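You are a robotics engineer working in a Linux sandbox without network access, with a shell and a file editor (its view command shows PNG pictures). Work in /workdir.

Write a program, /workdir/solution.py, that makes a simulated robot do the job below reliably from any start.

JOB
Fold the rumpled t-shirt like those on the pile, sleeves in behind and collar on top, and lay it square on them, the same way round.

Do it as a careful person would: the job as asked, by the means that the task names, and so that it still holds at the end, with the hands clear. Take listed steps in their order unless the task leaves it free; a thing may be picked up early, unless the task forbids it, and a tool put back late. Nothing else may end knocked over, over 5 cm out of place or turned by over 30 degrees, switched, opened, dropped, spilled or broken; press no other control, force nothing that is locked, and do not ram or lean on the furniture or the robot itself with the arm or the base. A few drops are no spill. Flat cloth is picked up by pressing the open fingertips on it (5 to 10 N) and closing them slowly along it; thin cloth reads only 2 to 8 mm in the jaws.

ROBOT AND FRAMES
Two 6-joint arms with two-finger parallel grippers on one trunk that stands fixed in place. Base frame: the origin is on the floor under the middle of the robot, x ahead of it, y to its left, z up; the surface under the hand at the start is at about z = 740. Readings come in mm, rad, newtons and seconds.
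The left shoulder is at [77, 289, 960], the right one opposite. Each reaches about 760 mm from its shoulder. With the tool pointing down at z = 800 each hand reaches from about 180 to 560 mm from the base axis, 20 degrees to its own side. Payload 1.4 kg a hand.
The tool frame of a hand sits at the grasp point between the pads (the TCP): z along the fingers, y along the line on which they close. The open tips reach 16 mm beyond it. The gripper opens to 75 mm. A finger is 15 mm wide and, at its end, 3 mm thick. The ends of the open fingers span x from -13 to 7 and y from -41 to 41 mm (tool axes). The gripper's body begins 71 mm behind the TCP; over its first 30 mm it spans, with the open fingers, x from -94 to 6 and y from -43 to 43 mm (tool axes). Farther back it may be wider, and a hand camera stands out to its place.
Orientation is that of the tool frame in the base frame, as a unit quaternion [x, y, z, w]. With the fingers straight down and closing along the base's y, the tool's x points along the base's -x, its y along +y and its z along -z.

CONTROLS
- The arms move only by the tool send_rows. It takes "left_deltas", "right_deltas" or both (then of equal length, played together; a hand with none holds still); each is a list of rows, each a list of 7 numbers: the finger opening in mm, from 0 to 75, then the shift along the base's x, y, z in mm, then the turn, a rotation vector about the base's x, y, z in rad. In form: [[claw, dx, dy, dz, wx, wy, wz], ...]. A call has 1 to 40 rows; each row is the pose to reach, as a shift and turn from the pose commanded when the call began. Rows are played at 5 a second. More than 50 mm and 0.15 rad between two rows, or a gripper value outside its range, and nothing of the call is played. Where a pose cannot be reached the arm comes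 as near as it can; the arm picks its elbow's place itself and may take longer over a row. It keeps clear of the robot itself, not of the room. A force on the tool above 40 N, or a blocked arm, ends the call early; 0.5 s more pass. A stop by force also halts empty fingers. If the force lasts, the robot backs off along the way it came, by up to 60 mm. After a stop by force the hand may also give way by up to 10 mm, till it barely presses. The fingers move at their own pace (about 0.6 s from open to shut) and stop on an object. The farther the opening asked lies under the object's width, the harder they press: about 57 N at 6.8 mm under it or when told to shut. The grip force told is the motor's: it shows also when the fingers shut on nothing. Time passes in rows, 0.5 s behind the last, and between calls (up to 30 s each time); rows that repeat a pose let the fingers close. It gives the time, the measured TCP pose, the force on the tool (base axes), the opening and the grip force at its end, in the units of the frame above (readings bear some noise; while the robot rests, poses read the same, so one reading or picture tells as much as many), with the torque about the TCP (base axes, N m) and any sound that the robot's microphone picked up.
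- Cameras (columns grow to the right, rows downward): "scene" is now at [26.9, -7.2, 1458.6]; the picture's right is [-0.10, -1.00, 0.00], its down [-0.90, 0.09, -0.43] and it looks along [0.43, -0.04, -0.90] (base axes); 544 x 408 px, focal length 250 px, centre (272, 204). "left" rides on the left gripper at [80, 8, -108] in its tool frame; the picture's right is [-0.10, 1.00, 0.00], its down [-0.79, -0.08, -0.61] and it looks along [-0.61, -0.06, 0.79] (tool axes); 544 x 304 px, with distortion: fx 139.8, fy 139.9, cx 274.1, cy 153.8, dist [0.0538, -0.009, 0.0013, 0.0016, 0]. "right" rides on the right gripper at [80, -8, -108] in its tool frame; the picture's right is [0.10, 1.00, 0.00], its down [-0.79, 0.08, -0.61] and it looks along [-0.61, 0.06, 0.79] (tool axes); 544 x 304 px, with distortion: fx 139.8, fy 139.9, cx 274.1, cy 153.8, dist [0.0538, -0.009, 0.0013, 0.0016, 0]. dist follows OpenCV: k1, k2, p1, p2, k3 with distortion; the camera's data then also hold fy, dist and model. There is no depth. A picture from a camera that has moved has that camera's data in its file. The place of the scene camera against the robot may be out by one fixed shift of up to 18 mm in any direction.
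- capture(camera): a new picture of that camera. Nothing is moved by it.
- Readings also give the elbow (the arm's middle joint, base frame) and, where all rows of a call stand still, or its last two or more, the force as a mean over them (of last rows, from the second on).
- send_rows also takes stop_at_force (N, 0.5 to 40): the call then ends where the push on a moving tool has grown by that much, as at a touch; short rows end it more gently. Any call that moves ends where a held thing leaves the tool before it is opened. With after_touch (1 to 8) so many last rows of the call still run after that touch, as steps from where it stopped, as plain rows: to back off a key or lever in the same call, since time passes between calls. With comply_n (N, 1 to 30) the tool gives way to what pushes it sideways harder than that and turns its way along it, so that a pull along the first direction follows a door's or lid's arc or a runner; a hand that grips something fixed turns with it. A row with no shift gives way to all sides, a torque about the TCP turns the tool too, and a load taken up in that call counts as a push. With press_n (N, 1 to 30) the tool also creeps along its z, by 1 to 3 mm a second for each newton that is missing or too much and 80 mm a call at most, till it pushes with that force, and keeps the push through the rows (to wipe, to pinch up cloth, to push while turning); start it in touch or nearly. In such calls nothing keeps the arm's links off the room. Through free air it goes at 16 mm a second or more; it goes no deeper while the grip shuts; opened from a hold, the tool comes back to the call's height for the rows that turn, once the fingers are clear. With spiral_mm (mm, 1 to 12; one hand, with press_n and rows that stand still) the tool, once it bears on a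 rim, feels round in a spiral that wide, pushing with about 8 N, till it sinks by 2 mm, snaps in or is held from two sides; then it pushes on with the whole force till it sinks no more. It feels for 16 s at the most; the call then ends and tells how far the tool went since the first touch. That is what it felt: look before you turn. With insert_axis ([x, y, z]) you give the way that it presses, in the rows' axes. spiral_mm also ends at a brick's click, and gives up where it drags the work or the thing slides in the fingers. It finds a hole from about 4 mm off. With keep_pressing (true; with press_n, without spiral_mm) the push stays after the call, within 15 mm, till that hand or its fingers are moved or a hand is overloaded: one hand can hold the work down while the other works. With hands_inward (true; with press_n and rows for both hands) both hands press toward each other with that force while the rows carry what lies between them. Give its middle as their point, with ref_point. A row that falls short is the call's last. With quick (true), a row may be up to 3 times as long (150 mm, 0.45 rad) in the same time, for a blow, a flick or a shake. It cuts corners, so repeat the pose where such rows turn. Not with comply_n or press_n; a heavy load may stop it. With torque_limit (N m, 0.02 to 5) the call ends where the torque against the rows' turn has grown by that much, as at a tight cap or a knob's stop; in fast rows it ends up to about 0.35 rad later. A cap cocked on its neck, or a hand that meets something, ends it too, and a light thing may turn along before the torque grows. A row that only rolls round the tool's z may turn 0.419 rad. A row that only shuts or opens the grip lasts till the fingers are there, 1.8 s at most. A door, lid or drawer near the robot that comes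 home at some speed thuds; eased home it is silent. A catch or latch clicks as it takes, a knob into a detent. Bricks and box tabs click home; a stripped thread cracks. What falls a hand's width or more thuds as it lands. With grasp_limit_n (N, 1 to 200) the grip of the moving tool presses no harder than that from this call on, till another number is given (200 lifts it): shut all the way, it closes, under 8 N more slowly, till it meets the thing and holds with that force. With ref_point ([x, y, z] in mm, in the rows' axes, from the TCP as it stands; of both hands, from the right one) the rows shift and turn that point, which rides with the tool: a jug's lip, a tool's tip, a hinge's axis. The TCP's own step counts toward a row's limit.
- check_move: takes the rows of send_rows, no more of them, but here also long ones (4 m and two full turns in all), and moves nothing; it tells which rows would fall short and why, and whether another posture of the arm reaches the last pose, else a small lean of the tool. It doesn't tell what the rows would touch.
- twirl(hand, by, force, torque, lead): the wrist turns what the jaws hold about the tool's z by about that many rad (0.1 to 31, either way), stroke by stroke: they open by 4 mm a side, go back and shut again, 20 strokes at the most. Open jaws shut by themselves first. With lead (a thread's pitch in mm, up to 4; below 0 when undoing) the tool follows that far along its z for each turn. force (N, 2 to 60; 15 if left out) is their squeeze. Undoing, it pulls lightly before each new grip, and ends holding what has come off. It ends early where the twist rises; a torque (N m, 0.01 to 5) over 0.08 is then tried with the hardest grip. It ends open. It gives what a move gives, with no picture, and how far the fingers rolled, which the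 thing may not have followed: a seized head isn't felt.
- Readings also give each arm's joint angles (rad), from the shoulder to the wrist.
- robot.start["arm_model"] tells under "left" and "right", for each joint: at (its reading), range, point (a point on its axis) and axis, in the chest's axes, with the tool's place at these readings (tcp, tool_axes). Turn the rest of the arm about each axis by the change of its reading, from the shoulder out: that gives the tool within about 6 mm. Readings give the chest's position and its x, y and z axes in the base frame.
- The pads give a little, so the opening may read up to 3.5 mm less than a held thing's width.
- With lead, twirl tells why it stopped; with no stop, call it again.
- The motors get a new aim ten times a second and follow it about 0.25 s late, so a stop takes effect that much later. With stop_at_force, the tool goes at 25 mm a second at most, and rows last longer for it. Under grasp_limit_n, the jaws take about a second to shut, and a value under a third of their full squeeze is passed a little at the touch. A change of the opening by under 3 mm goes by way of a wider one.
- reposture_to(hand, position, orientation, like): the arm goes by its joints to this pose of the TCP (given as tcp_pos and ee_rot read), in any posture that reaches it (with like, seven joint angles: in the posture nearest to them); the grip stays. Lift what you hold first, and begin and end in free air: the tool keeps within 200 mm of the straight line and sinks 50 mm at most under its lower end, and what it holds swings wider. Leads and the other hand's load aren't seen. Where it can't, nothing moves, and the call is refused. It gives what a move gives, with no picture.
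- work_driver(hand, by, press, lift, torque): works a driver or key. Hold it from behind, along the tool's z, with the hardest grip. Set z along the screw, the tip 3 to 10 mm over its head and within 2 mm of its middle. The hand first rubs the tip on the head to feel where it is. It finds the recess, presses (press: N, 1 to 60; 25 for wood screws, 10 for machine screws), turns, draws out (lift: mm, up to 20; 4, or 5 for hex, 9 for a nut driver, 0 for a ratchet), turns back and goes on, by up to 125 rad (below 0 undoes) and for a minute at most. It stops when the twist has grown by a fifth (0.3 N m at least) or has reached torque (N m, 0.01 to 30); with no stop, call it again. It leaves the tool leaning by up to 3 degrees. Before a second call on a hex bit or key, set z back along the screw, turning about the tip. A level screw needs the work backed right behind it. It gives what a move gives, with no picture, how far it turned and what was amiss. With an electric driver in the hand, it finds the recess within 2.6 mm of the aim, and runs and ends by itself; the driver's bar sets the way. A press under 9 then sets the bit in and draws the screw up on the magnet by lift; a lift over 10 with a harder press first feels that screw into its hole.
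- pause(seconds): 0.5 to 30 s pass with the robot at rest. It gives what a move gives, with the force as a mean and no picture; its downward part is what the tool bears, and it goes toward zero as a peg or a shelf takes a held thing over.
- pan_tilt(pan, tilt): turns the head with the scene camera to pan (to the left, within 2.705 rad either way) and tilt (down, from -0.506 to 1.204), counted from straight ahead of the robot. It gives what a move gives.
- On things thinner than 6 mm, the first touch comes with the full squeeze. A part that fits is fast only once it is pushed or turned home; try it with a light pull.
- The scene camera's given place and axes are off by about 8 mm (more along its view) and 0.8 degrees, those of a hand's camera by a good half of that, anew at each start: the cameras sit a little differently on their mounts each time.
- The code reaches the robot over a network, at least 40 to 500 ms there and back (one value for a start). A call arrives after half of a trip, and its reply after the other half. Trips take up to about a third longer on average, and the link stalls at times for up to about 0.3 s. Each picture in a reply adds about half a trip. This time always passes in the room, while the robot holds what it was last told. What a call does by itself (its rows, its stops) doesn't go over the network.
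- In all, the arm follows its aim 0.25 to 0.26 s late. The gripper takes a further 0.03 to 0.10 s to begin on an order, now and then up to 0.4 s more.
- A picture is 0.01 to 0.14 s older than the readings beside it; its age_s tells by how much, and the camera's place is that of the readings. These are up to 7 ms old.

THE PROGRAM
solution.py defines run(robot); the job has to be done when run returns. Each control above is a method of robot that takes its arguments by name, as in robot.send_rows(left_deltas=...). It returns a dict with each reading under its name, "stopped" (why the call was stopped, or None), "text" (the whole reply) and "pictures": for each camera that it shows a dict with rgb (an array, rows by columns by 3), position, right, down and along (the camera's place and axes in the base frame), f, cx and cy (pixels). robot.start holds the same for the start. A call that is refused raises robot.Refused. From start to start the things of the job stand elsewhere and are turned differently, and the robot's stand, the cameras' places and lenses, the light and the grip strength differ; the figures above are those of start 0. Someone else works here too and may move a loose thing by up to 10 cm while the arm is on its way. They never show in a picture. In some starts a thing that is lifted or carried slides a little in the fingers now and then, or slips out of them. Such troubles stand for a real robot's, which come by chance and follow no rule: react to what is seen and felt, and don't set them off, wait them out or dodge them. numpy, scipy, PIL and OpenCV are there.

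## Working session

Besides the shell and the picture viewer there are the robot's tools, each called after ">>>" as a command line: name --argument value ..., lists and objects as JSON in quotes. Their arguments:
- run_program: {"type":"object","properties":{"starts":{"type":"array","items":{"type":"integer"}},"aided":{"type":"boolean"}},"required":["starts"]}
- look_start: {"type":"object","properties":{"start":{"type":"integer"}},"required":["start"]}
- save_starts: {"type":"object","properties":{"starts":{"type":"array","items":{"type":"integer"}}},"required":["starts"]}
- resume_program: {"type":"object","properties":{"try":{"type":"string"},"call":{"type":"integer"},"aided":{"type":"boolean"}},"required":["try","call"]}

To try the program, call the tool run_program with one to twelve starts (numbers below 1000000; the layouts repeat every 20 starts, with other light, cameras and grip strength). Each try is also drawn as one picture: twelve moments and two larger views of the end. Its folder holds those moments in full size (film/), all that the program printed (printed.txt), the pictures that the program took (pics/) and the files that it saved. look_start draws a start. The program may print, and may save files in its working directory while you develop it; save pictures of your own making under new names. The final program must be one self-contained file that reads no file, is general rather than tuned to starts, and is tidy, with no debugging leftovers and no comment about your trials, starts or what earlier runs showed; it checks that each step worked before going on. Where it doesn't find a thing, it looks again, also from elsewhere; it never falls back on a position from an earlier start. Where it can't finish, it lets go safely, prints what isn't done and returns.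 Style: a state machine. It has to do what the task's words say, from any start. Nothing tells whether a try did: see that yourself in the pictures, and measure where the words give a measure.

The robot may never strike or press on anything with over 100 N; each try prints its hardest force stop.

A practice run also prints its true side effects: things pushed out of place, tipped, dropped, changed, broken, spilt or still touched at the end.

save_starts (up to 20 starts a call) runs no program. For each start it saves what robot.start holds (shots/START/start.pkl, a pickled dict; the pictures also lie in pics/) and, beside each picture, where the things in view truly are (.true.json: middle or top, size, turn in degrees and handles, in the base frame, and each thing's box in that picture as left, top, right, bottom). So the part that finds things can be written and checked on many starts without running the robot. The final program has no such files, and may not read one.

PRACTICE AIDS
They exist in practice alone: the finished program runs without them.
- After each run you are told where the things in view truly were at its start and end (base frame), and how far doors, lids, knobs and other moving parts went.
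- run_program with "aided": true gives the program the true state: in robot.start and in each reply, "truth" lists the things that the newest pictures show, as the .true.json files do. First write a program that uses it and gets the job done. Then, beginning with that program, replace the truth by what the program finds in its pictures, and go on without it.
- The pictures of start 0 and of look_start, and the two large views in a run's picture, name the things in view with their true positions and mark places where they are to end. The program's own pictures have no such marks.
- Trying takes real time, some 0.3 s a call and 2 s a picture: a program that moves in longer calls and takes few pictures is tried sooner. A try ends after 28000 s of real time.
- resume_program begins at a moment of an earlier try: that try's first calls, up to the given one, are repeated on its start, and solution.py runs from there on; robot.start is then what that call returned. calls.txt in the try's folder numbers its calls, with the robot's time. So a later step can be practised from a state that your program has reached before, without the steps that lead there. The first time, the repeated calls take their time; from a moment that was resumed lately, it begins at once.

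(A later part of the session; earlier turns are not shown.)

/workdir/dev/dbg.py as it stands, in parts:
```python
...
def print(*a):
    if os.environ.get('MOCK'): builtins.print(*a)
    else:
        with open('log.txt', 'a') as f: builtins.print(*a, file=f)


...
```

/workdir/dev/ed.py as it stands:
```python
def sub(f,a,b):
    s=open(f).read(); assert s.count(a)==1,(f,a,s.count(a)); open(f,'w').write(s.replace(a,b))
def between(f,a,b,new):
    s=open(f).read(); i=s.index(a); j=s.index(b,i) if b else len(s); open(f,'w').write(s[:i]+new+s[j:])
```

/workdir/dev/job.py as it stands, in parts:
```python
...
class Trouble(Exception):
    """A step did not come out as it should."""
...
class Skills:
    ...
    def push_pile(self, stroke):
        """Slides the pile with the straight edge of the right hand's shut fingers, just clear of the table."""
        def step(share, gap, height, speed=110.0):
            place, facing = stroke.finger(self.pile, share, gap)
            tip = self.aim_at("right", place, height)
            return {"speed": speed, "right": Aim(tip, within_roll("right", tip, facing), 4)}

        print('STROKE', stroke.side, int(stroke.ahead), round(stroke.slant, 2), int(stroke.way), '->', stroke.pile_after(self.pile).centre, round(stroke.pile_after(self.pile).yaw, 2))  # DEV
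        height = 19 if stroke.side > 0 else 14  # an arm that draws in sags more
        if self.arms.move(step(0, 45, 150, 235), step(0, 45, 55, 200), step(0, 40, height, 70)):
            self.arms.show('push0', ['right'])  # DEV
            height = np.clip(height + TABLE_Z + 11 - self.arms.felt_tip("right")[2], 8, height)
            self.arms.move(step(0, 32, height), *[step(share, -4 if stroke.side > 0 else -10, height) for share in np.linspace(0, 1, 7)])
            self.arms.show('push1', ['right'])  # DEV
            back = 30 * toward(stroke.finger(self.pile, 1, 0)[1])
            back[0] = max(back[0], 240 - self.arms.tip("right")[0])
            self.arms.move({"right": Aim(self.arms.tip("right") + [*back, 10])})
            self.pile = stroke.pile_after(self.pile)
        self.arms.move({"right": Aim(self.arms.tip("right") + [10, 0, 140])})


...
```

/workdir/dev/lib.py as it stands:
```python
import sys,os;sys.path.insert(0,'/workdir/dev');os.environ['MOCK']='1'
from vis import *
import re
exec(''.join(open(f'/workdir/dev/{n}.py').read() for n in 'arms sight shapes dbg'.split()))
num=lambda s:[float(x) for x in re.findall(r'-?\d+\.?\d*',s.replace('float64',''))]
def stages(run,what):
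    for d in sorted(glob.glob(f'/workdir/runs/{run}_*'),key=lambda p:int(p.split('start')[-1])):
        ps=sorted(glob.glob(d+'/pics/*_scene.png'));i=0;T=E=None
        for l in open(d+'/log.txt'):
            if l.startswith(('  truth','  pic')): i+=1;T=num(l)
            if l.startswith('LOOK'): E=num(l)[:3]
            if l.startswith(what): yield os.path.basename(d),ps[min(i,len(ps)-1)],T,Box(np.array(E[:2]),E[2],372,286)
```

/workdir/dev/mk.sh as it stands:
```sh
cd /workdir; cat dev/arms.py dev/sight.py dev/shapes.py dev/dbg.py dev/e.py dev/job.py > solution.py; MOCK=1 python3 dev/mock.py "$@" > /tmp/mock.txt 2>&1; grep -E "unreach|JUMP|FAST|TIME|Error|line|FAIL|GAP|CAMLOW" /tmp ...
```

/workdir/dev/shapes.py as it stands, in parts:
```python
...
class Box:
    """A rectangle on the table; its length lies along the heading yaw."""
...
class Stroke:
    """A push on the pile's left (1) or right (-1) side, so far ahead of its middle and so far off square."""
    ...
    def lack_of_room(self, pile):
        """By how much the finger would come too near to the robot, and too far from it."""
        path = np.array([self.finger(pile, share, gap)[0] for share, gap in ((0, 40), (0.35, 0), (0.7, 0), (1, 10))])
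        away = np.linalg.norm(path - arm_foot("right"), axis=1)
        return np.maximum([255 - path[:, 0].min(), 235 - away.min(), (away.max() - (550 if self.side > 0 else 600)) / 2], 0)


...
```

```bash
cd /workdir && grep -h "^laid l" runs/03[2367]_*/log.txt | awk '{print $4,$5}' | sort -n | head -8 | tr '\n' ';'; echo; grep -h "GAP" runs/03[2367]_*/log.txt | sort -k2 -n | head -5; for d in runs/037_*; do echo $d $(grep -E "^(LOOK|STROKE|STACK)" $d/log.txt | sed -n '3,$p' | sed -E 's/ t [0-9.]+//; s/->.*//; s/home.*//' | tr '\n' '|'); done | cut -c15-330
python3 - <<'E'
import sys;sys.path.insert(0,'dev')
from ed import *
J='dev/job.py'
sub(J,"        height = 19 if stroke.side","""        if stroke.lack_of_room(self.pile).max() > 60:
            raise Trouble("the pile's side is out of reach")
        height = 19 if stroke.side""")
E
cat > /tmp/t.py <<'E'
import sys;sys.path.insert(0,'/workdir/dev')
from lib import *
L=[]
for f in glob.glob('/workdir/runs/0[23][2-7]_*/log.txt'):
    for l in open(f):
        if l.startswith(('LOOK','STACK')): E=num(l)[:3]
        if l.startswith('STROKE'):
            n=num(l);L.append(Stroke(*n[:4]).lack_of_room(Box(np.array(E[:2]),E[2],372,286)).max())
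print(len(L),np.sort(L)[-12:])
E
python3 /tmp/t.py; sh dev/mk.sh 16 | grep -vE "CAMLOW|JUMP"
```

```text
281 -254;283 -257;287 -264;288 -266;292 -274;294 -207;297 -285;299 -280;
  GAP -30 [17  2  6] [746.9 228.1 870. ] [279.6 204.2 870. ]
  GAP -30 [17  6  2] [ 280.1 -220.6  870. ] [ 737.8 -245.6  870. ]
  GAP -30 [3 6 2] [ 280.1 -220.6  870. ] [ 737.8 -245.6  870. ]
  GAP -26 [17  2  6] [700.  242.3 870. ] [258.5 215.2 870. ]
  GAP -26 [17  2  6] [700.4 242.8 870. ] [258.8 215.4 870. ]
124 LOOK [ 505. -510.1] -0.19|STROKE -1 -29 0.41 179 |LOOK [ 560.4 -359.7] -1.02|STROKE 1 -139 0.27 162 |STACK [ 503.9 -495.2] 0.0 329 280 |
125 LOOK [ 490.5 -563.7] 0.22|STROKE -1 -61 0.25 241 |LOOK [ 540.9 -335.3] -0.98|STROKE 1 -117 0.17 246 |STACK [ 498.7 -559.2] 0.26 350 269 |
126 LOOK [ 425.3 -544.7] 0.01|STROKE -1 -58 0.19 225 |LOOK [ 509.1 -335.7] -1.02|STROKE 1 -101 0.13 234 |STACK [ 441.2 -539.6] 0.11 352 263 |
127 LOOK [ 482.1 -490.3] -0.16|STROKE -1 -49 0.37 159 |LOOK [ 538.2 -350.9] -1.0|STROKE 1 -136 0.21 153 |STACK [ 484.5 -480.1] -0.02 336 262 |
128 LOOK [ 456.2 -555.8] -0.07|STROKE -1 -25 0.37 228 |LOOK [ 516.5 -375.8] -1.08|STROKE 1 -159 -0.12 111 |LOOK [ 459.4 -456.8] -0.25|STROKE -1 -66 0.35 125 |LOOK [ 515.2 -357.6] -0.98|STROKE 1 -116 0.23 213 |STACK [ 464.9 -553.7] 0.07 354 275 |
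129 LOOK [ 466.8 -484.8] -0.13|STROKE -1 -60 0.35 154 |LOOK [ 519. -347.2] -0.96|STROKE 1 -131 0.18 150 |STACK [ 471.4 -486.4] -0.04 334 272 |
130 LOOK [ 403.4 -412.7] -0.12|STROKE 1 75 0.02 42 |LOOK [ 393.9 -452.1] -0.34|STROKE -1 -84 -0.02 152 |LOOK [ 497.8 -332.3] -1.15|STROKE 1 -123 -0.21 128 |STACK [ 431.8 -428.6] -0.1 328 269 |
131 LOOK [ 463.9 -564. ] -0.01|STROKE -1 -28 0.37 237 |LOOK [ 519.5 -360.2] -1.04|STROKE 1 -129 0.26 220 |STACK [ 464.8 -555.4] 0.17 336 263 |
132 LOOK [ 515.5 -492.2] -0.11|STROKE -1 -52 0.39 161 |LOOK [ 565.8 -351.9] -0.99|STROKE 1 -146 0.23 150 |STACK [ 519.1 -483.7] 0.06 348 260 |
133 LOOK [ 448.7 -524.4] 0.08|STROKE -1 -69 0.24 200 |LOOK [ 505.6 -346.4] -1.03|STROKE 1 -131 0.16 196 |STACK [ 455.8 -516.3] 0.24 348 283 |
134 LOOK [ 472.7 -550.1] -0.0|STROKE -1 -36 0.35 223 |LOOK [ 527.4 -355.6] -1.02|STROKE 1 -128 0.24 209 |STACK [ 475.9 -531.5] 0.16 341 266 |
135 LOOK [ 395.3 -643.5] -0.12|STROKE -1 -14 0.25 329 |LOOK [ 518.6 -360.4] -1.15|STROKE 1 -94 0.23 321 |STACK [ 410.8 -642.3] 0.14 345 271 |
176 [23.1 26.  26.3 26.4 26.6 26.8 27.5 28.5 31.2 32.2 32.7 33.6]
  GAP 17 [3 1 9] [663.4 366.3 827. ] [255. 266. 827.]
TIME 173.29999999999995
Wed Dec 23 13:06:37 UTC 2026
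```

```bash
cd /workdir; ls; ls dev; wc -l solution.py dev/arms.py dev/sight.py dev/shapes.py dev/job.py; cat dev/mk.sh
```

```text
__pycache__
dev
pics
runs
shots
solution.py
start0
view
arms.py
dbg.py
e.py
e007.py
e014.py
e015.py
e017.py
ed.py
ends.py
hands.py
job.py
job018.py
job019.py
job020.py
job022.py
job024.py
job025.py
job026.py
job030.py
job032.py
job033.py
job036.py
job037.py
job_base.py
kin.py
last.py
lay.py
lib.py
lib0.py
mk.sh
mkx.sh
mock.py
ops.py
ops014.py
ops017.py
seq.py
shapes.py
shapes017.py
shapes018.py
shapes036.py
sheet.py
sight.py
sight017.py
stage.py
sum.sh
t_9.py
t_b.py
t_clear.py
t_col.py
t_col2.py
t_fing.py
t_fs.py
t_h.py
t_h2.py
t_hang.py
t_heap.py
t_hem.py
t_hem2.py
t_hem3.py
t_hg.py
t_l.py
t_lays.py
t_mv.py
t_open.py
t_pile.py
t_pr.py
t_reg.py
t_reg2.py
t_shear.py
t_side.py
t_skew.py
t_taut.py
t_tint.py
t_tip.py
t_top.py
t_w.py
t_x2.py
t_x3.py
t_z.py
vis.py
x1.py
x2.py
x3.py
  1255 solution.py
   287 dev/arms.py
   156 dev/sight.py
   318 dev/shapes.py
   440 dev/job.py
  2456 total
cd /workdir; cat dev/arms.py dev/sight.py dev/shapes.py dev/dbg.py dev/e.py dev/job.py > solution.py; MOCK=1 python3 dev/mock.py "$@" > /tmp/mock.txt 2>&1; grep -E "unreach|JUMP|FAST|TIME|Error|line|FAIL|GAP|CAMLOW" /tmp/mock.txt | awk '!s[$0]++' | head -40; date
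```

```bash
cd /workdir; cat dev/job.py
```

```text
# ---------------------------------------------------------------- skills

class Trouble(Exception):
    """A step did not come out as it should."""


@dataclass
class Pinch:
    spot: np.ndarray
    yaw: float
    opening: float = 60.0
    tilt: float = 0.0
    thickness: float = 1.9  # the least that the jaws must read
    inward: object = 0.0  # how much farther in to try again


class Skills:
    """Looking, pinching, carrying and pushing; places are given in the scene camera's plan view."""

    def __init__(self, robot):
        self.robot = robot
        self.arms = Arms(robot, robot.pan_tilt(pan=0.0, tilt=1.0))
        self.arms = Bot(robot, self.arms.reading)  # DEV
        self.offsets = Offsets()
        self.mounts = {hand: np.zeros(3) for hand in HANDS}
        self.view = self.pile = self.shirt = None

    def move(self, *steps, **options):
        if not self.arms.move(*steps, **options):
            raise Trouble(self.arms.reading["stopped"] or "an arm fell short")

    def aim_at(self, hand, place, height):
        return at(place - self.offsets.get(hand, place), height)

    def place_of(self, hand):
        return self.arms.tip(hand)[:2] + self.offsets.get(hand, self.arms.tip(hand))

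    def span(self):
        return float(np.linalg.norm(self.place_of("left") - self.place_of("right")))

    def shifted(self, hand, by, grip=None):
        return Aim(self.arms.tip(hand) + by, grip=grip, axes=self.arms.turn[hand])

    def holds(self, hand):
        return self.arms.grip[hand] == 0 and self.arms.opening(hand) > 1.3

    def carry(self, *steps, **options):
        self.move(*steps, **options)
        if not all(self.holds(hand) for hand in HANDS if hand in steps[0]):
            raise Trouble("the shirt slipped from a hand")

    def picture(self, camera="scene"):
        reply = self.robot.capture(camera=camera)
        self.arms.told(camera, reply)  # DEV
        picture = Picture(reply["pictures"][camera])
        if camera in HANDS:
            picture.place += self.arms.felt(camera)[1] @ self.mounts[camera]
        return picture

    def park(self, hands=HANDS):
        self.arms.move({h: Aim([230, 560 * SIDE[h], 1010.0], 0.3 * SIDE[h], 75) for h in hands}, speed=235)
        self.arms.show('park', hands)  # DEV
        for hand in hands:
            if np.linalg.norm(self.arms.felt_tip(hand) - self.arms.tip(hand)) > 20:
                self.arms.adopt(hand)

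    def find(self, what, finder):
        """What the finder makes of a view with the arms out of the way; the head is turned if need be."""
        self.park()
        for pan, tilt in ((0.0, 1.0), (-0.3, 0.95), (0.2, 1.1)):
            if pan:
                self.robot.pan_tilt(pan=pan, tilt=tilt)
            self.view = self.picture()
            if pan:
                self.robot.pan_tilt(pan=0.0, tilt=1.0)
            found = finder(self.view)
            if found is not None:
                return found
        raise Trouble(f"{what} is not in sight")

    def look(self):
        def pile_and_shirt(view):
            pile = find_pile(view, self.shirt)
            shirt = find_shirt(view, pile) if pile else None
            return None if shirt is None else (pile, shirt)

        self.pile, self.shirt = self.find("the pile or the shirt beside it", pile_and_shirt)
        print('LOOK', self.pile.centre, round(self.pile.yaw, 2), 't', self.arms.reading['time_s'])  # DEV

    def things_moved(self):
        """Whether there is cloth now where the last look showed none."""
        before, now = depth_in(self.view.cloth_at(4)), self.picture()
        fresh = (now.plan(now.tint, 4, -1) > -0.15) & (before < -14) & (before > -110)
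        print('  moved', fresh.sum() * CELL**2)  # DEV
        return fresh.sum() * CELL**2 > 1500

    def sight_hand(self, hand, picture, tip, learn):
        """The hand's offset as its picture of the shirt tells it."""
        guess = self.offsets.get(hand, tip)
        offset, sureness, match = hand_offset(picture, tip, depth_in(filled(self.shirt)), guess)
        print('  reg', hand[0], guess, offset, round(match, 2))  # DEV
        if match < 0.75:
            return guess
        if learn:
            self.offsets.add(hand, tip, offset, sureness)
        return offset

    def pinch(self, pinches, press, learn=False, lift=35.0):
        """Pinches the shirt with both hands; gives where each stood when its fingers had shut."""
        arms = self.arms
        places = {h: self.aim_at(h, p.spot, 0)[:2] for h, p in pinches.items()}

        def over(height, hands, wider=None, **step):
            return {**step, **{h: Aim(at(places[h], height),
                                      axes=level_axes(h, at(places[h], 10), pinches[h].yaw, pinches[h].tilt),
                                      grip=None if wider is None else min(75.0, pinches[h].opening + wider)) for h in hands}}

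        self.move(over(130, HANDS, 0), over(55, HANDS), speed=235)
        if self.things_moved():
            self.move(over(130, HANDS))
            self.park()
            if self.things_moved():
                raise Trouble("something was moved while the hands were on their way")
            self.move(over(130, HANDS, 0), over(55, HANDS), speed=235)
        for hand in HANDS:
            tip = arms.felt_tip(hand)
            offset = self.sight_hand(hand, self.picture(hand), tip, learn)
            creep = 8 * arms.turn[hand][:2, 2]  # leaning fingers go on this far as they press
            places[hand] = pinches[hand].spot - offset - (tip - arms.tip(hand))[:2] - creep
        empty, caught = HANDS, {}
        for attempt in range(3):
            arms.move(over(40, empty, 12 * attempt), over(15, empty), speed=80)
            arms.show('press', empty)  # DEV
            self.shut_on_cloth(empty, press + 4 * attempt)
            arms.show('closed', empty)  # DEV
            caught.update({hand: self.place_of(hand) for hand in empty})
            self.move(over(lift, HANDS), speed=90)
            arms.show('up', empty)  # DEV
            empty = [hand for hand in HANDS if arms.opening(hand) < max(1.5, (1, 0.85, 0)[attempt] * pinches[hand].thickness)]
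            if not empty:
                return caught
            arms.move(over(22, HANDS), over(22, empty, 12), speed=120)
            for hand in empty:
                places[hand] = places[hand] + pinches[hand].inward
        self.let_go()
        raise Trouble("the fingers caught too little cloth")

    def shut_on_cloth(self, hands, press):
        shut = {hand: Aim(grip=0) for hand in hands}
        if not self.arms.move({"rows": 10, **{hand: Aim() for hand in hands}}, {"rows": 8, **shut},
                              press_n=press, insert_axis=[0, 0, -1]):
            self.move(shut)
        for hand in hands:
            self.arms.adopt(hand)

    def draw_out(self, hands, span):
        """Lifts the cloth clear of the table and lays it out toward the robot, beside the pile."""
        middle = max(0.0, self.pile.corners()[:, 1].max() + 330)

        def step(x, height, span=span, **more):
            tips = within_reach({h: at([x, middle + SIDE[h] * span / 2], height) for h in hands})
            return {**more, **{h: Aim(tips[h], 0.0) for h in hands}}

        self.carry(step(560, 250, min(span, 400)), step(540, 500, min(span, 420)), step(560, 725), step(630, 720, speed=150))
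        self.arms.show('top')  # DEV
        self.carry(step(710, 630), step(760, 530), step(780, 475), step(690, 440), step(500, 300), step(370, 140),
                   step(300, 45), step(285, 22, speed=120), speed=210)

    def shake(self, direction):
        """Shakes the hanging shirt, so that a sleeve that lies on its upper edge drops."""
        jerks = [[*(out * direction), up] for out, up in ((50, 0), (-40, 0), (50, 0), (-40, -40), (0, 25), (0, -40), (0, 0), (0, 0))]
        pose = self.arms.row(HANDS)
        self.arms.send([{h: (tip + jerk, axes, grip) for h, (tip, axes, grip) in pose.items()} for jerk in jerks], quick=True)

    def let_go(self, hands=HANDS, sweep=None):
        """Opens the fingers just off the cloth and draws them out of it, each hand sideways by its sweep."""
        sweep = sweep or dict.fromkeys(hands, (0, 0))
        self.arms.move({h: Aim(grip=24) for h in hands},
                       {"speed": 110, **{h: self.shifted(h, [*sweep[h], 13]) for h in hands}},
                       {h: self.shifted(h, [*sweep[h], 65], 60) for h in hands})

    def push_pile(self, stroke):
        """Slides the pile with the straight edge of the right hand's shut fingers, just clear of the table."""
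        def step(share, gap, height, speed=110.0):
            place, facing = stroke.finger(self.pile, share, gap)
            tip = self.aim_at("right", place, height)
            return {"speed": speed, "right": Aim(tip, within_roll("right", tip, facing), 4)}

        print('STROKE', stroke.side, int(stroke.ahead), round(stroke.slant, 2), int(stroke.way), '->', stroke.pile_after(self.pile).centre, round(stroke.pile_after(self.pile).yaw, 2))  # DEV
        if stroke.lack_of_room(self.pile).max() > 60:
            raise Trouble("the pile's side is out of reach")
        height = 19 if stroke.side > 0 else 14  # an arm that draws in sags more
        if self.arms.move(step(0, 45, 150, 235), step(0, 45, 55, 200), step(0, 40, height, 70)):
            self.arms.show('push0', ['right'])  # DEV
            height = np.clip(height + TABLE_Z + 11 - self.arms.felt_tip("right")[2], 8, height)
            self.arms.move(step(0, 32, height), *[step(share, -4 if stroke.side > 0 else -10, height) for share in np.linspace(0, 1, 7)])
            self.arms.show('push1', ['right'])  # DEV
            back = 30 * toward(stroke.finger(self.pile, 1, 0)[1])
            back[0] = max(back[0], 240 - self.arms.tip("right")[0])
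            self.arms.move({"right": Aim(self.arms.tip("right") + [*back, 10])})
            self.pile = stroke.pile_after(self.pile)
        self.arms.move({"right": Aim(self.arms.tip("right") + [10, 0, 140])})


# ---------------------------------------------------------------- the job

HALVED_YAW = -1.32  # the shirt folded once lies with its collar to the right, where both hands reach its near side
WORK_Y, WORK_YAW = -338.0, -1.0  # both hands reach over the pile when it stands so
FOLD_LINE = 139.0  # from the shirt's middle to where its sides are folded in
MAX_SETBACKS = 4


class Job(Skills):
    """Each state is a method that does one step, checks it and gives the next state."""

    def __init__(self, robot):
        super().__init__(robot)
        self.home = None  # where the pile belongs, while it stands elsewhere
        self.halved = None
        self.taut = None  # how far apart the hands hold the shirt taut
        self.laid = False
        self.setbacks = 0

    def survey(self):
        self.look()
        for hand in HANDS:
            self.mounts[hand] += mount_error(self.picture(hand), hand, *self.arms.felt(hand))
        print('mounts', self.mounts)  # DEV
        return self.spread

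    def spread(self):
        """Lifts the shirt by the corners of its hem and draws it out flat toward the robot."""
        spots = hem_spots(self.view, self.shirt)
        if spots is None:
            raise Trouble("the hem's corners do not show")
        self.pinch({h: Pinch(p, bearing(h, p), inward=10 * unit(self.shirt.mean(axis=0) - p)) for h, p in spots.items()},
                   press=7, learn=True)
        self.draw_out(HANDS, 446)
        self.let_go()
        sights = {h: (self.picture(h), self.arms.felt_tip(h)) for h in HANDS}
        self.arms.move({h: self.shifted(h, [10, 0, 70]) for h in HANDS})
        self.look()
        for hand, sight in sights.items():
            self.sight_hand(hand, *sight, learn=True)
        return self.take_seams

    def take_seams(self):
        """Lifts the spread shirt by both seams, where its fold is to be."""
        spots = waist_spots(self.view, self.shirt)
        if spots is None:
            raise Trouble("the shirt does not lie spread")
        caught = self.pinch({"left": Pinch(spots["left"], 0.0), "right": Pinch(spots["right"], 0.3)}, press=7)
        middle = (self.arms.tip("left") + self.arms.tip("right"))[:2] / 2
        self.taut = np.linalg.norm(caught["left"] - caught["right"]) + 18
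        self.carry({h: Aim(at(middle + [0, SIDE[h] * self.taut / 2], 415), 0.15 - 0.15 * SIDE[h]) for h in HANDS}, speed=200)
        return self.halve

    def halve(self):
        """Lays the hanging shirt down folded once, the hem's half underneath; laying it twice draws out its pleats."""
        end = Box(np.array([255.0, 266.0]), HALVED_YAW - 0.08, 0, 0)

        def both(rest, height, tilt=0.0, **step):
            yaw = HALVED_YAW - 0.01 + 0.1 * rest / 455
            near = end.point(rest, -50 * max(0.0, (rest - 180) / 275) ** 2)
            left, right = within_reach({"left": at(near + self.taut * across(toward(yaw)), height),
                                        "right": at(near, height)}).values()
            # the left wrist rolls so that it does not prop the collar's half up, yet keeps its body off the cloth
            left_yaw = bearing("left", left) - np.interp(height, [100, 280, 400], [1.5, 1.75, 1.35])
            right_yaw = max(yaw + 0.3, bearing("right", right) - 1.6)
            return {**step, "left": Aim(left, left_yaw),
                    "right": Aim(right, axes=tool_axes(right_yaw, tilt, 1.75)) if tilt else Aim(right, right_yaw)}

        for lift in ([], [both(80, 80, 0.65), both(210, 230, 0.45)]):
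            self.carry(*lift, both(330, 420), both(455, 400, speed=150), {"rows": 2}, speed=200)
            self.arms.show('hang')  # DEV
            print('hang span', self.taut)  # DEV
            self.carry(both(440, 355), both(385, 295), both(280, 255, 0.3), both(165, 180, 0.45), both(68, 92, 0.6),
                       both(22, 46, 0.65), both(0, 22, 0.65, speed=100))
            self.picture(); print('LAY', 'ab'[bool(lift)], *[np.int_(self.arms.felt_tip(h)) for h in HANDS], int(self.taut))  # DEV
        self.let_go()
        self.arms.move({"left": self.shifted("left", [10, 0, 65]), "right": self.shifted("right", [20, -110, 20])})
        self.move({"right": Aim([300, -100, 950], -0.3)})
        self.look()
        return self.fetch_pile

    def fetch_pile(self):
        """Slides and turns the pile to where both hands reach over it."""
        for _ in range(6):
            self.halved = find_halved(self.view, self.shirt, HALVED_YAW)
            if self.halved is None:
                raise Trouble("the shirt does not lie folded once")
            self.home = self.home or self.pile
            goal = replace(self.home, centre=np.array([np.clip(self.home.centre[0] + 30, 490, 540), WORK_Y]), yaw=WORK_YAW)
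            if np.all(np.abs([*(self.pile.centre - goal.centre), wrap(self.pile.yaw - goal.yaw)]) < [45, 36, 0.17]):
                return self.take_up
            self.push_pile(plan_stroke(self.pile, goal))
            self.look()
        raise Trouble("the pile does not come within reach")

    def take_up(self):
        """Lifts both layers by the line where the near side folds in, at the fold and at the shoulder."""
        fold, away = self.halved.fold, across(toward(HALVED_YAW))
        ahead = 277 - np.clip(1.5 * (self.halved.print_ahead - 155), 0, 25)  # the hem's layer must reach this far
        aside = np.clip(0.7 * (self.halved.collar_tip[1] + NECK_HALF), -14, 16)
        self.pinch({"left": Pinch(fold.point(24, 6 + 0.3 * aside - FOLD_LINE), fold.yaw, opening=66, tilt=0.55, thickness=2.6),
                    "right": Pinch(fold.point(ahead, aside - 9 - FOLD_LINE), fold.yaw, opening=75, tilt=0.08,
                                   thickness=4.7, inward=-14 * toward(fold.yaw))}, press=11, lift=70)
        self.carry(*[{h: Aim(at(self.arms.tip(h)[:2] + out * away, height)) for h in HANDS}
                     for out, height in ((60, 250), (100, 490))])
        self.taut = self.span() + 8
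        self.shake(away)
        pile = find_pile(self.picture())
        print('REFIND', pile and (pile.centre - self.pile.centre, round(pile.yaw - self.pile.yaw, 2)))  # DEV
        if pile and np.linalg.norm(pile.centre - self.pile.centre) > 25:
            self.pile = pile
        return self.lay_on_pile

    def lay_on_pile(self):
        """Trails the far side out over the pile and comes back over it, so that both sides end up behind.

        The hands let go only once the camera shows the shirt square on the pile; else they lift it and lay it anew.
        """
        yaw = self.pile.yaw
        shift = np.array([-108 - 0.35 * self.halved.print_ahead, 16.0])
        beyond, lag = np.zeros(2), 15.0

        def both(out, height, skew=0.0, **step):
            low = height < 100
            along = shift[0] + (lag / 2 if low else -lag / 2)
            places = {"left": self.pile.point(along, out - FOLD_LINE + skew - 3),
                      "right": self.pile.point(along + self.taut, out - FOLD_LINE - skew + 12)}
            tips = {h: self.aim_at(h, places[h], PILE_HEIGHT + height - 3 * (h == "right")) for h in HANDS}
            left, right = within_reach(tips).values()
            return {**step, "left": Aim(left, axes=leaning_axes("left", left, yaw, yaw + 0.15, 0.8)) if low else Aim(left, yaw),
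                    "right": Aim(right, axes=leaning_axes("right", right, yaw, yaw + 1.4, 1.05 if low else 0.6))}

        self.carry(both(25, 510), {"rows": 2}, speed=170)
        for leeway in (0, 0, 4, 6, math.inf):
            self.arms.show('hang')  # DEV
            high = 252 + np.clip(2.2 * beyond.mean() - shift[1], -70, 70)
            skew = np.clip(beyond[0] - beyond[1], -30, 30)
            self.carry(both(25, 460), both(115, 325, skew / 2), both(365, high, skew), speed=200)
            self.carry(both(232, 232), both(10 + shift[1], 40, speed=170), both(shift[1], 26, speed=100), speed=200)
            self.arms.show('laid')  # DEV
            packet = find_packet(self.picture(), self.pile)
            if packet is None:
                raise Trouble("the shirt does not show on the pile")
            print('PACKET', packet, 'with', shift, beyond, round(lag))  # DEV
            ahead, far = 0.0 if packet.shift is None else packet.shift[0] - 12, packet.far - 1
            if max(np.abs(far).max() - 13, packet.beyond.max() - 15, abs(ahead) - 8, packet.shoulder - 180) < leeway:
                break
            lag = min(lag + np.clip(packet.shoulder - ahead - 165, 0, 35), 60)
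            beyond -= 0.7 * np.clip(far, -35, 35)
            shift = np.clip(shift + [-np.clip(ahead, -35, 35), 0.7 * np.clip(packet.beyond[3] - 5, 0, 20)], [-215, 0], [-125, 34])
            self.carry(both(60, 200), both(100, 400), both(25, 510), {"rows": 2})
        out = -across(toward(yaw))
        self.let_go(sweep={h: out * np.clip((self.arms.tip(h)[0] - 278) / -out[0], 0, 40) for h in HANDS})
        self.laid = True
        self.picture('left'); self.picture('right')  # DEV
        self.arms.move({h: self.shifted(h, [20, 10, 70]) for h in HANDS}, {"left": Aim([330, 0, 980], -0.5)})
        return self.inspect

    def inspect(self):
        packet = self.find("the pile", lambda view: find_packet(view, self.pile))
        print('FINAL', packet)  # DEV
        if packet.shift is None or np.abs(packet.shift).max() > 35 or packet.beyond.max() > 25:
            print("Not done: the shirt lies on the pile, but not neatly.")
        return self.return_pile

    def return_pile(self):
        """Slides the pile back to where it stood."""
        stack = find_stack(self.view, self.pile) if self.laid else self.pile
        middle, twist = stack.local(self.pile.centre), self.pile.yaw - stack.yaw
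        for _ in range(6):
            if np.linalg.norm(self.pile.centre - self.home.centre) < 35 and abs(wrap(self.pile.yaw - self.home.yaw)) < 0.3:
                self.home = None
                return None if self.laid else self.take_stock
            self.push_pile(plan_stroke(self.pile, self.home))
            if self.laid:
                stack = self.find("the pile", lambda view: find_stack(view, self.pile))
                self.pile = replace(self.pile, centre=stack.point(*middle), yaw=stack.yaw + twist)
            else:
                self.look()
            print('STACK', self.pile.centre, round(self.pile.yaw, 2), int(stack.length), int(stack.width), 'home', self.home.centre, round(self.home.yaw, 2))  # DEV
        raise Trouble("the pile does not go back to its place")

    def after_setback(self, state):
        """The state to go on with when this one has failed."""
        self.setbacks += 1
        if self.setbacks <= 2 and state in (self.halve, self.lay_on_pile) and all(map(self.holds, HANDS)):
            return state
        return self.put_down if self.setbacks <= MAX_SETBACKS + 2 else self.give_up

    def put_down(self):
        """Frees the empty hands, lays out what the others still hold, and lets go."""
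        holding = [hand for hand in HANDS if self.holds(hand)]
        empty = [hand for hand in HANDS if hand not in holding]
        if empty:
            self.arms.move({h: Aim(grip=60) for h in empty},
                           {h: Aim(np.maximum(self.arms.tip(h), at([260, -600], 200))) for h in empty})
            self.park(empty)
        if holding:
            if self.setbacks <= MAX_SETBACKS + 1:
                self.draw_out(holding, 0.0 if empty else self.span())
            self.let_go(holding)
        return self.inspect if self.laid else self.take_stock

    def take_stock(self):
        """Goes on from the way the shirt lies now."""
        self.look()
        if self.setbacks <= MAX_SETBACKS and find_halved(self.view, self.shirt, HALVED_YAW):
            return self.fetch_pile
        if self.home:
            return self.return_pile
        if self.setbacks > MAX_SETBACKS:
            return self.give_up
        return self.take_seams if waist_spots(self.view, self.shirt) else self.spread

    def give_up(self):
        self.arms.move({h: Aim(grip=75) for h in HANDS})
        self.park()
        if not self.laid:
            print("Not done: the shirt is not folded and laid on the pile.")
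        if self.home:
            print("Not done: the pile is not back in its place.")


def run(robot):
    variant(robot)  # DEV
    job = Job(robot)
    state = job.survey
    while state:
        try:
            state = state()
        except (Trouble, robot.Refused) as trouble:
            print('FAIL', state.__name__, trouble)  # DEV
            print(f"{state.__name__}: {trouble}")
            state = job.after_setback(state)
```

>>> run_program --starts '[136,137,138,139,140,141,142,143,144,145,146,147]' --aided true

```text
start 136: the program ran to its end; ended at 206 s after 75 calls; force stops 0; side effects: none; picture: runs/041_start136/film.png
truly, at the start (base frame, mm): blue t-shirt middle [448.0, 31.0, 753.0], its own corners (two of the hem, then the upper outer ends) [[671.0, 158.0, 742.0], [631.0, -278.0, 742.0], [286.0, -59.0, 741.0], [339.0, -54.0, 751.0]], the middle of its top edge [329.0, 192.0, 747.0], 46% lying open
truly, at the end (base frame, mm): blue t-shirt middle [432.0, -519.0, 791.0], its own corners (two of the hem, then the upper outer ends) [[556.0, -499.0, 792.0], [553.0, -550.0, 781.0], [499.0, -467.0, 789.0], [492.0, -576.0, 780.0]], the middle of its top edge [615.0, -521.0, 781.0], 28% lying open; folded blue t-shirt middle [460.0, -522.0, 769.0], turned -89.0 degrees; folded blue t-shirt middle [465.0, -524.0, 749.0], turned -92.0 degrees

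start 137: the program ran to its end; ended at 218 s after 75 calls; force stops 0; side effects: none; picture: runs/041_start137/film.png
truly, at the start (base frame, mm): blue t-shirt middle [453.0, 25.0, 753.0], its own corners (two of the hem, then the upper outer ends) [[698.0, 103.0, 742.0], [569.0, -316.0, 742.0], [277.0, -30.0, 741.0], [329.0, -37.0, 751.0]], the middle of its top edge [370.0, 207.0, 747.0], 46% lying open; folded blue t-shirt middle [422.0, -514.0, 769.0], turned -89.0 degrees; folded blue t-shirt middle [428.0, -522.0, 749.0], turned -92.0 degrees
truly, at the end (base frame, mm): blue t-shirt middle [409.0, -520.0, 790.0], its own corners (two of the hem, then the upper outer ends) [[542.0, -475.0, 781.0], [550.0, -558.0, 781.0], [460.0, -473.0, 791.0], [464.0, -557.0, 780.0]], the middle of its top edge [590.0, -512.0, 783.0], 29% lying open; folded blue t-shirt middle [431.0, -515.0, 769.0], turned -84.0 degrees; folded blue t-shirt middle [433.0, -514.0, 749.0], turned -88.0 degrees

start 138: the program ran to its end; ended at 210 s after 75 calls; force stops 0; side effects: none; picture: runs/041_start138/film.png
truly, at the start (base frame, mm): blue t-shirt middle [441.0, 12.0, 753.0], its own corners (two of the hem, then the upper outer ends) [[676.0, 114.0, 742.0], [590.0, -316.0, 742.0], [271.0, -61.0, 741.0], [323.0, -62.0, 751.0]], the middle of its top edge [340.0, 184.0, 747.0], 46% lying open
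truly, at the end (base frame, mm): blue t-shirt middle [490.0, -536.0, 790.0], its own corners (two of the hem, then the upper outer ends) [[620.0, -460.0, 781.0], [608.0, -518.0, 781.0], [530.0, -480.0, 792.0], [560.0, -579.0, 780.0]], the middle of its top edge [667.0, -478.0, 781.0], 29% lying open; folded blue t-shirt middle [512.0, -533.0, 769.0], turned -75.0 degrees; folded blue t-shirt middle [512.0, -531.0, 749.0], turned -80.0 degrees

start 139: the program ran to its end; ended at 211 s after 79 calls; force stops 0; side effects: none; picture: runs/041_start139/film.png
truly, at the start (base frame, mm): blue t-shirt middle [400.0, 9.0, 753.0], its own corners (two of the hem, then the upper outer ends) [[633.0, 116.0, 742.0], [556.0, -315.0, 742.0], [231.0, -67.0, 741.0], [284.0, -66.0, 751.0]], the middle of its top edge [295.0, 180.0, 747.0], 46% lying open; folded blue t-shirt middle [409.0, -546.0, 769.0], turned -85.0 degrees; folded blue t-shirt middle [414.0, -549.0, 749.0], turned -88.0 degrees
truly, at the end (base frame, mm): blue t-shirt middle [402.0, -541.0, 790.0], its own corners (two of the hem, then the upper outer ends) [[527.0, -464.0, 781.0], [530.0, -546.0, 781.0], [453.0, -485.0, 785.0], [457.0, -578.0, 780.0]], the middle of its top edge [590.0, -518.0, 781.0], 30% lying open; folded blue t-shirt middle [426.0, -536.0, 769.0], turned -81.0 degrees; folded blue t-shirt middle [425.0, -529.0, 749.0], turned -86.0 degrees

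start 140: the program ran to its end; ended at 201 s after 76 calls; force stops 0; side effects: none; picture: runs/041_start140/film.png
truly, at the start (base frame, mm): blue t-shirt middle [454.0, 0.0, 753.0], its own corners (two of the hem, then the upper outer ends) [[685.0, 111.0, 742.0], [616.0, -321.0, 742.0], [287.0, -79.0, 741.0], [340.0, -78.0, 751.0]], the middle of its top edge [347.0, 169.0, 747.0], 46% lying open; folded blue t-shirt middle [506.0, -534.0, 769.0], turned -92.0 degrees; folded blue t-shirt middle [511.0, -545.0, 749.0], turned -95.0 degrees
truly, at the end (base frame, mm): blue t-shirt middle [476.0, -489.0, 791.0], its own corners (two of the hem, then the upper outer ends) [[584.0, -465.0, 781.0], [601.0, -501.0, 781.0], [538.0, -430.0, 789.0], [523.0, -545.0, 780.0]], the middle of its top edge [660.0, -445.0, 781.0], 28% lying open; folded blue t-shirt middle [509.0, -496.0, 769.0], turned -82.0 degrees; folded blue t-shirt middle [510.0, -492.0, 749.0], turned -85.0 degrees

start 141: the program ran to its end; ended at 185 s after 79 calls; force stops 0; side effects: none; picture: runs/041_start141/film.png
truly, at the start (base frame, mm): blue t-shirt middle [454.0, 5.0, 753.0], its own corners (two of the hem, then the upper outer ends) [[681.0, 125.0, 742.0], [627.0, -310.0, 742.0], [290.0, -80.0, 741.0], [342.0, -77.0, 751.0]], the middle of its top edge [340.0, 170.0, 747.0], 46% lying open
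truly, at the end (base frame, mm): blue t-shirt middle [421.0, -538.0, 790.0], its own corners (two of the hem, then the upper outer ends) [[548.0, -498.0, 781.0], [526.0, -518.0, 782.0], [463.0, -465.0, 789.0], [488.0, -580.0, 780.0]], the middle of its top edge [608.0, -521.0, 781.0], 29% lying open; folded blue t-shirt middle [453.0, -541.0, 769.0], turned -84.0 degrees; folded blue t-shirt middle [456.0, -537.0, 749.0], turned -87.0 degrees

start 142: the program ran to its end; ended at 179 s after 75 calls; force stops 0; side effects: none; picture: runs/041_start142/film.png
truly, at the start (base frame, mm): blue t-shirt middle [424.0, 10.0, 753.0], its own corners (two of the hem, then the upper outer ends) [[649.0, 134.0, 742.0], [603.0, -302.0, 742.0], [262.0, -78.0, 741.0], [314.0, -74.0, 751.0]], the middle of its top edge [308.0, 173.0, 747.0], 46% lying open
truly, at the end (base frame, mm): blue t-shirt middle [417.0, -555.0, 790.0], its own corners (two of the hem, then the upper outer ends) [[547.0, -491.0, 781.0], [535.0, -532.0, 787.0], [480.0, -471.0, 789.0], [472.0, -602.0, 780.0]], the middle of its top edge [598.0, -537.0, 781.0], 28% lying open; folded blue t-shirt middle [442.0, -553.0, 769.0], turned -80.0 degrees; folded blue t-shirt middle [444.0, -545.0, 749.0], turned -84.0 degrees

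start 143: the program ran to its end; ended at 170 s after 75 calls; force stops 0; side effects: none; picture: runs/041_start143/film.png
truly, at the start (base frame, mm): blue t-shirt middle [385.0, 79.0, 753.0], its own corners (two of the hem, then the upper outer ends) [[630.0, 154.0, 742.0], [496.0, -263.0, 742.0], [208.0, 26.0, 741.0], [260.0, 20.0, 751.0]], the middle of its top edge [304.0, 262.0, 747.0], 46% lying open
truly, at the end (base frame, mm): blue t-shirt middle [403.0, -496.0, 792.0], its own corners (two of the hem, then the upper outer ends) [[523.0, -452.0, 793.0], [530.0, -549.0, 781.0], [445.0, -462.0, 802.0], [450.0, -526.0, 780.0]], the middle of its top edge [593.0, -485.0, 781.0], 30% lying open; folded blue t-shirt middle [422.0, -496.0, 769.0], turned -88.0 degrees; folded blue t-shirt middle [427.0, -498.0, 749.0], turned -92.0 degrees

start 144: the program ran to its end; ended at 220 s after 89 calls; force stops 0; side effects: none; picture: runs/041_start144/film.png
truly, at the start (base frame, mm): blue t-shirt middle [421.0, 9.0, 753.0], its own corners (two of the hem, then the upper outer ends) [[653.0, 118.0, 742.0], [579.0, -314.0, 742.0], [253.0, -68.0, 741.0], [305.0, -68.0, 751.0]], the middle of its top edge [315.0, 179.0, 747.0], 46% lying open
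truly, at the end (base frame, mm): blue t-shirt middle [502.0, -510.0, 791.0], its own corners (two of the hem, then the upper outer ends) [[631.0, -496.0, 780.0], [615.0, -594.0, 790.0], [532.0, -467.0, 789.0], [580.0, -561.0, 781.0]], the middle of its top edge [681.0, -518.0, 781.0], 28% lying open; folded blue t-shirt middle [521.0, -515.0, 769.0], turned -88.0 degrees; folded blue t-shirt middle [520.0, -518.0, 749.0], turned -92.0 degrees

start 145: the program ran to its end; ended at 176 s after 75 calls; force stops 0; side effects: none; picture: runs/041_start145/film.png
truly, at the start (base frame, mm): blue t-shirt middle [402.0, 6.0, 753.0], its own corners (two of the hem, then the upper outer ends) [[633.0, 118.0, 742.0], [564.0, -315.0, 742.0], [235.0, -73.0, 741.0], [288.0, -72.0, 751.0]], the middle of its top edge [294.0, 175.0, 747.0], 46% lying open
truly, at the end (base frame, mm): blue t-shirt middle [447.0, -501.0, 792.0], its own corners (two of the hem, then the upper outer ends) [[527.0, -432.0, 789.0], [579.0, -493.0, 788.0], [495.0, -409.0, 793.0], [488.0, -531.0, 780.0]], the middle of its top edge [626.0, -429.0, 781.0], 30% lying open; folded blue t-shirt middle [470.0, -507.0, 769.0], turned -65.0 degrees; folded blue t-shirt middle [469.0, -519.0, 749.0], turned -70.0 degrees

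start 146: the program ran to its end; ended at 208 s after 79 calls; force stops 0; side effects: none; picture: runs/041_start146/film.png
truly, at the start (base frame, mm): blue t-shirt middle [374.0, 7.0, 753.0], its own corners (two of the hem, then the upper outer ends) [[605.0, 119.0, 742.0], [537.0, -314.0, 742.0], [207.0, -73.0, 741.0], [260.0, -71.0, 751.0]], the middle of its top edge [266.0, 175.0, 747.0], 46% lying open; folded blue t-shirt middle [422.0, -524.0, 769.0], turned -87.0 degrees; folded blue t-shirt middle [427.0, -530.0, 749.0], turned -90.0 degrees
truly, at the end (base frame, mm): blue t-shirt middle [414.0, -522.0, 791.0], its own corners (two of the hem, then the upper outer ends) [[557.0, -459.0, 781.0], [516.0, -490.0, 781.0], [490.0, -475.0, 789.0], [425.0, -573.0, 780.0]], the middle of its top edge [596.0, -479.0, 782.0], 28% lying open; folded blue t-shirt middle [436.0, -520.0, 769.0], turned -82.0 degrees; folded blue t-shirt middle [439.0, -517.0, 749.0], turned -86.0 degrees

start 147: the program ran to its end; ended at 175 s after 75 calls; force stops 0; side effects: none; picture: runs/041_start147/film.png
truly, at the start (base frame, mm): blue t-shirt middle [475.0, 52.0, 753.0], its own corners (two of the hem, then the upper outer ends) [[710.0, 153.0, 742.0], [624.0, -276.0, 742.0], [305.0, -21.0, 741.0], [357.0, -22.0, 751.0]], the middle of its top edge [374.0, 224.0, 747.0], 45% lying open
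truly, at the end (base frame, mm): blue t-shirt middle [451.0, -492.0, 792.0], its own corners (two of the hem, then the upper outer ends) [[554.0, -462.0, 791.0], [539.0, -486.0, 793.0], [520.0, -483.0, 787.0], [469.0, -548.0, 780.0]], the middle of its top edge [649.0, -476.0, 781.0], 29% lying open; folded blue t-shirt middle [493.0, -493.0, 769.0], turned -91.0 degrees; folded blue t-shirt middle [497.0, -499.0, 749.0], turned -95.0 degrees
```

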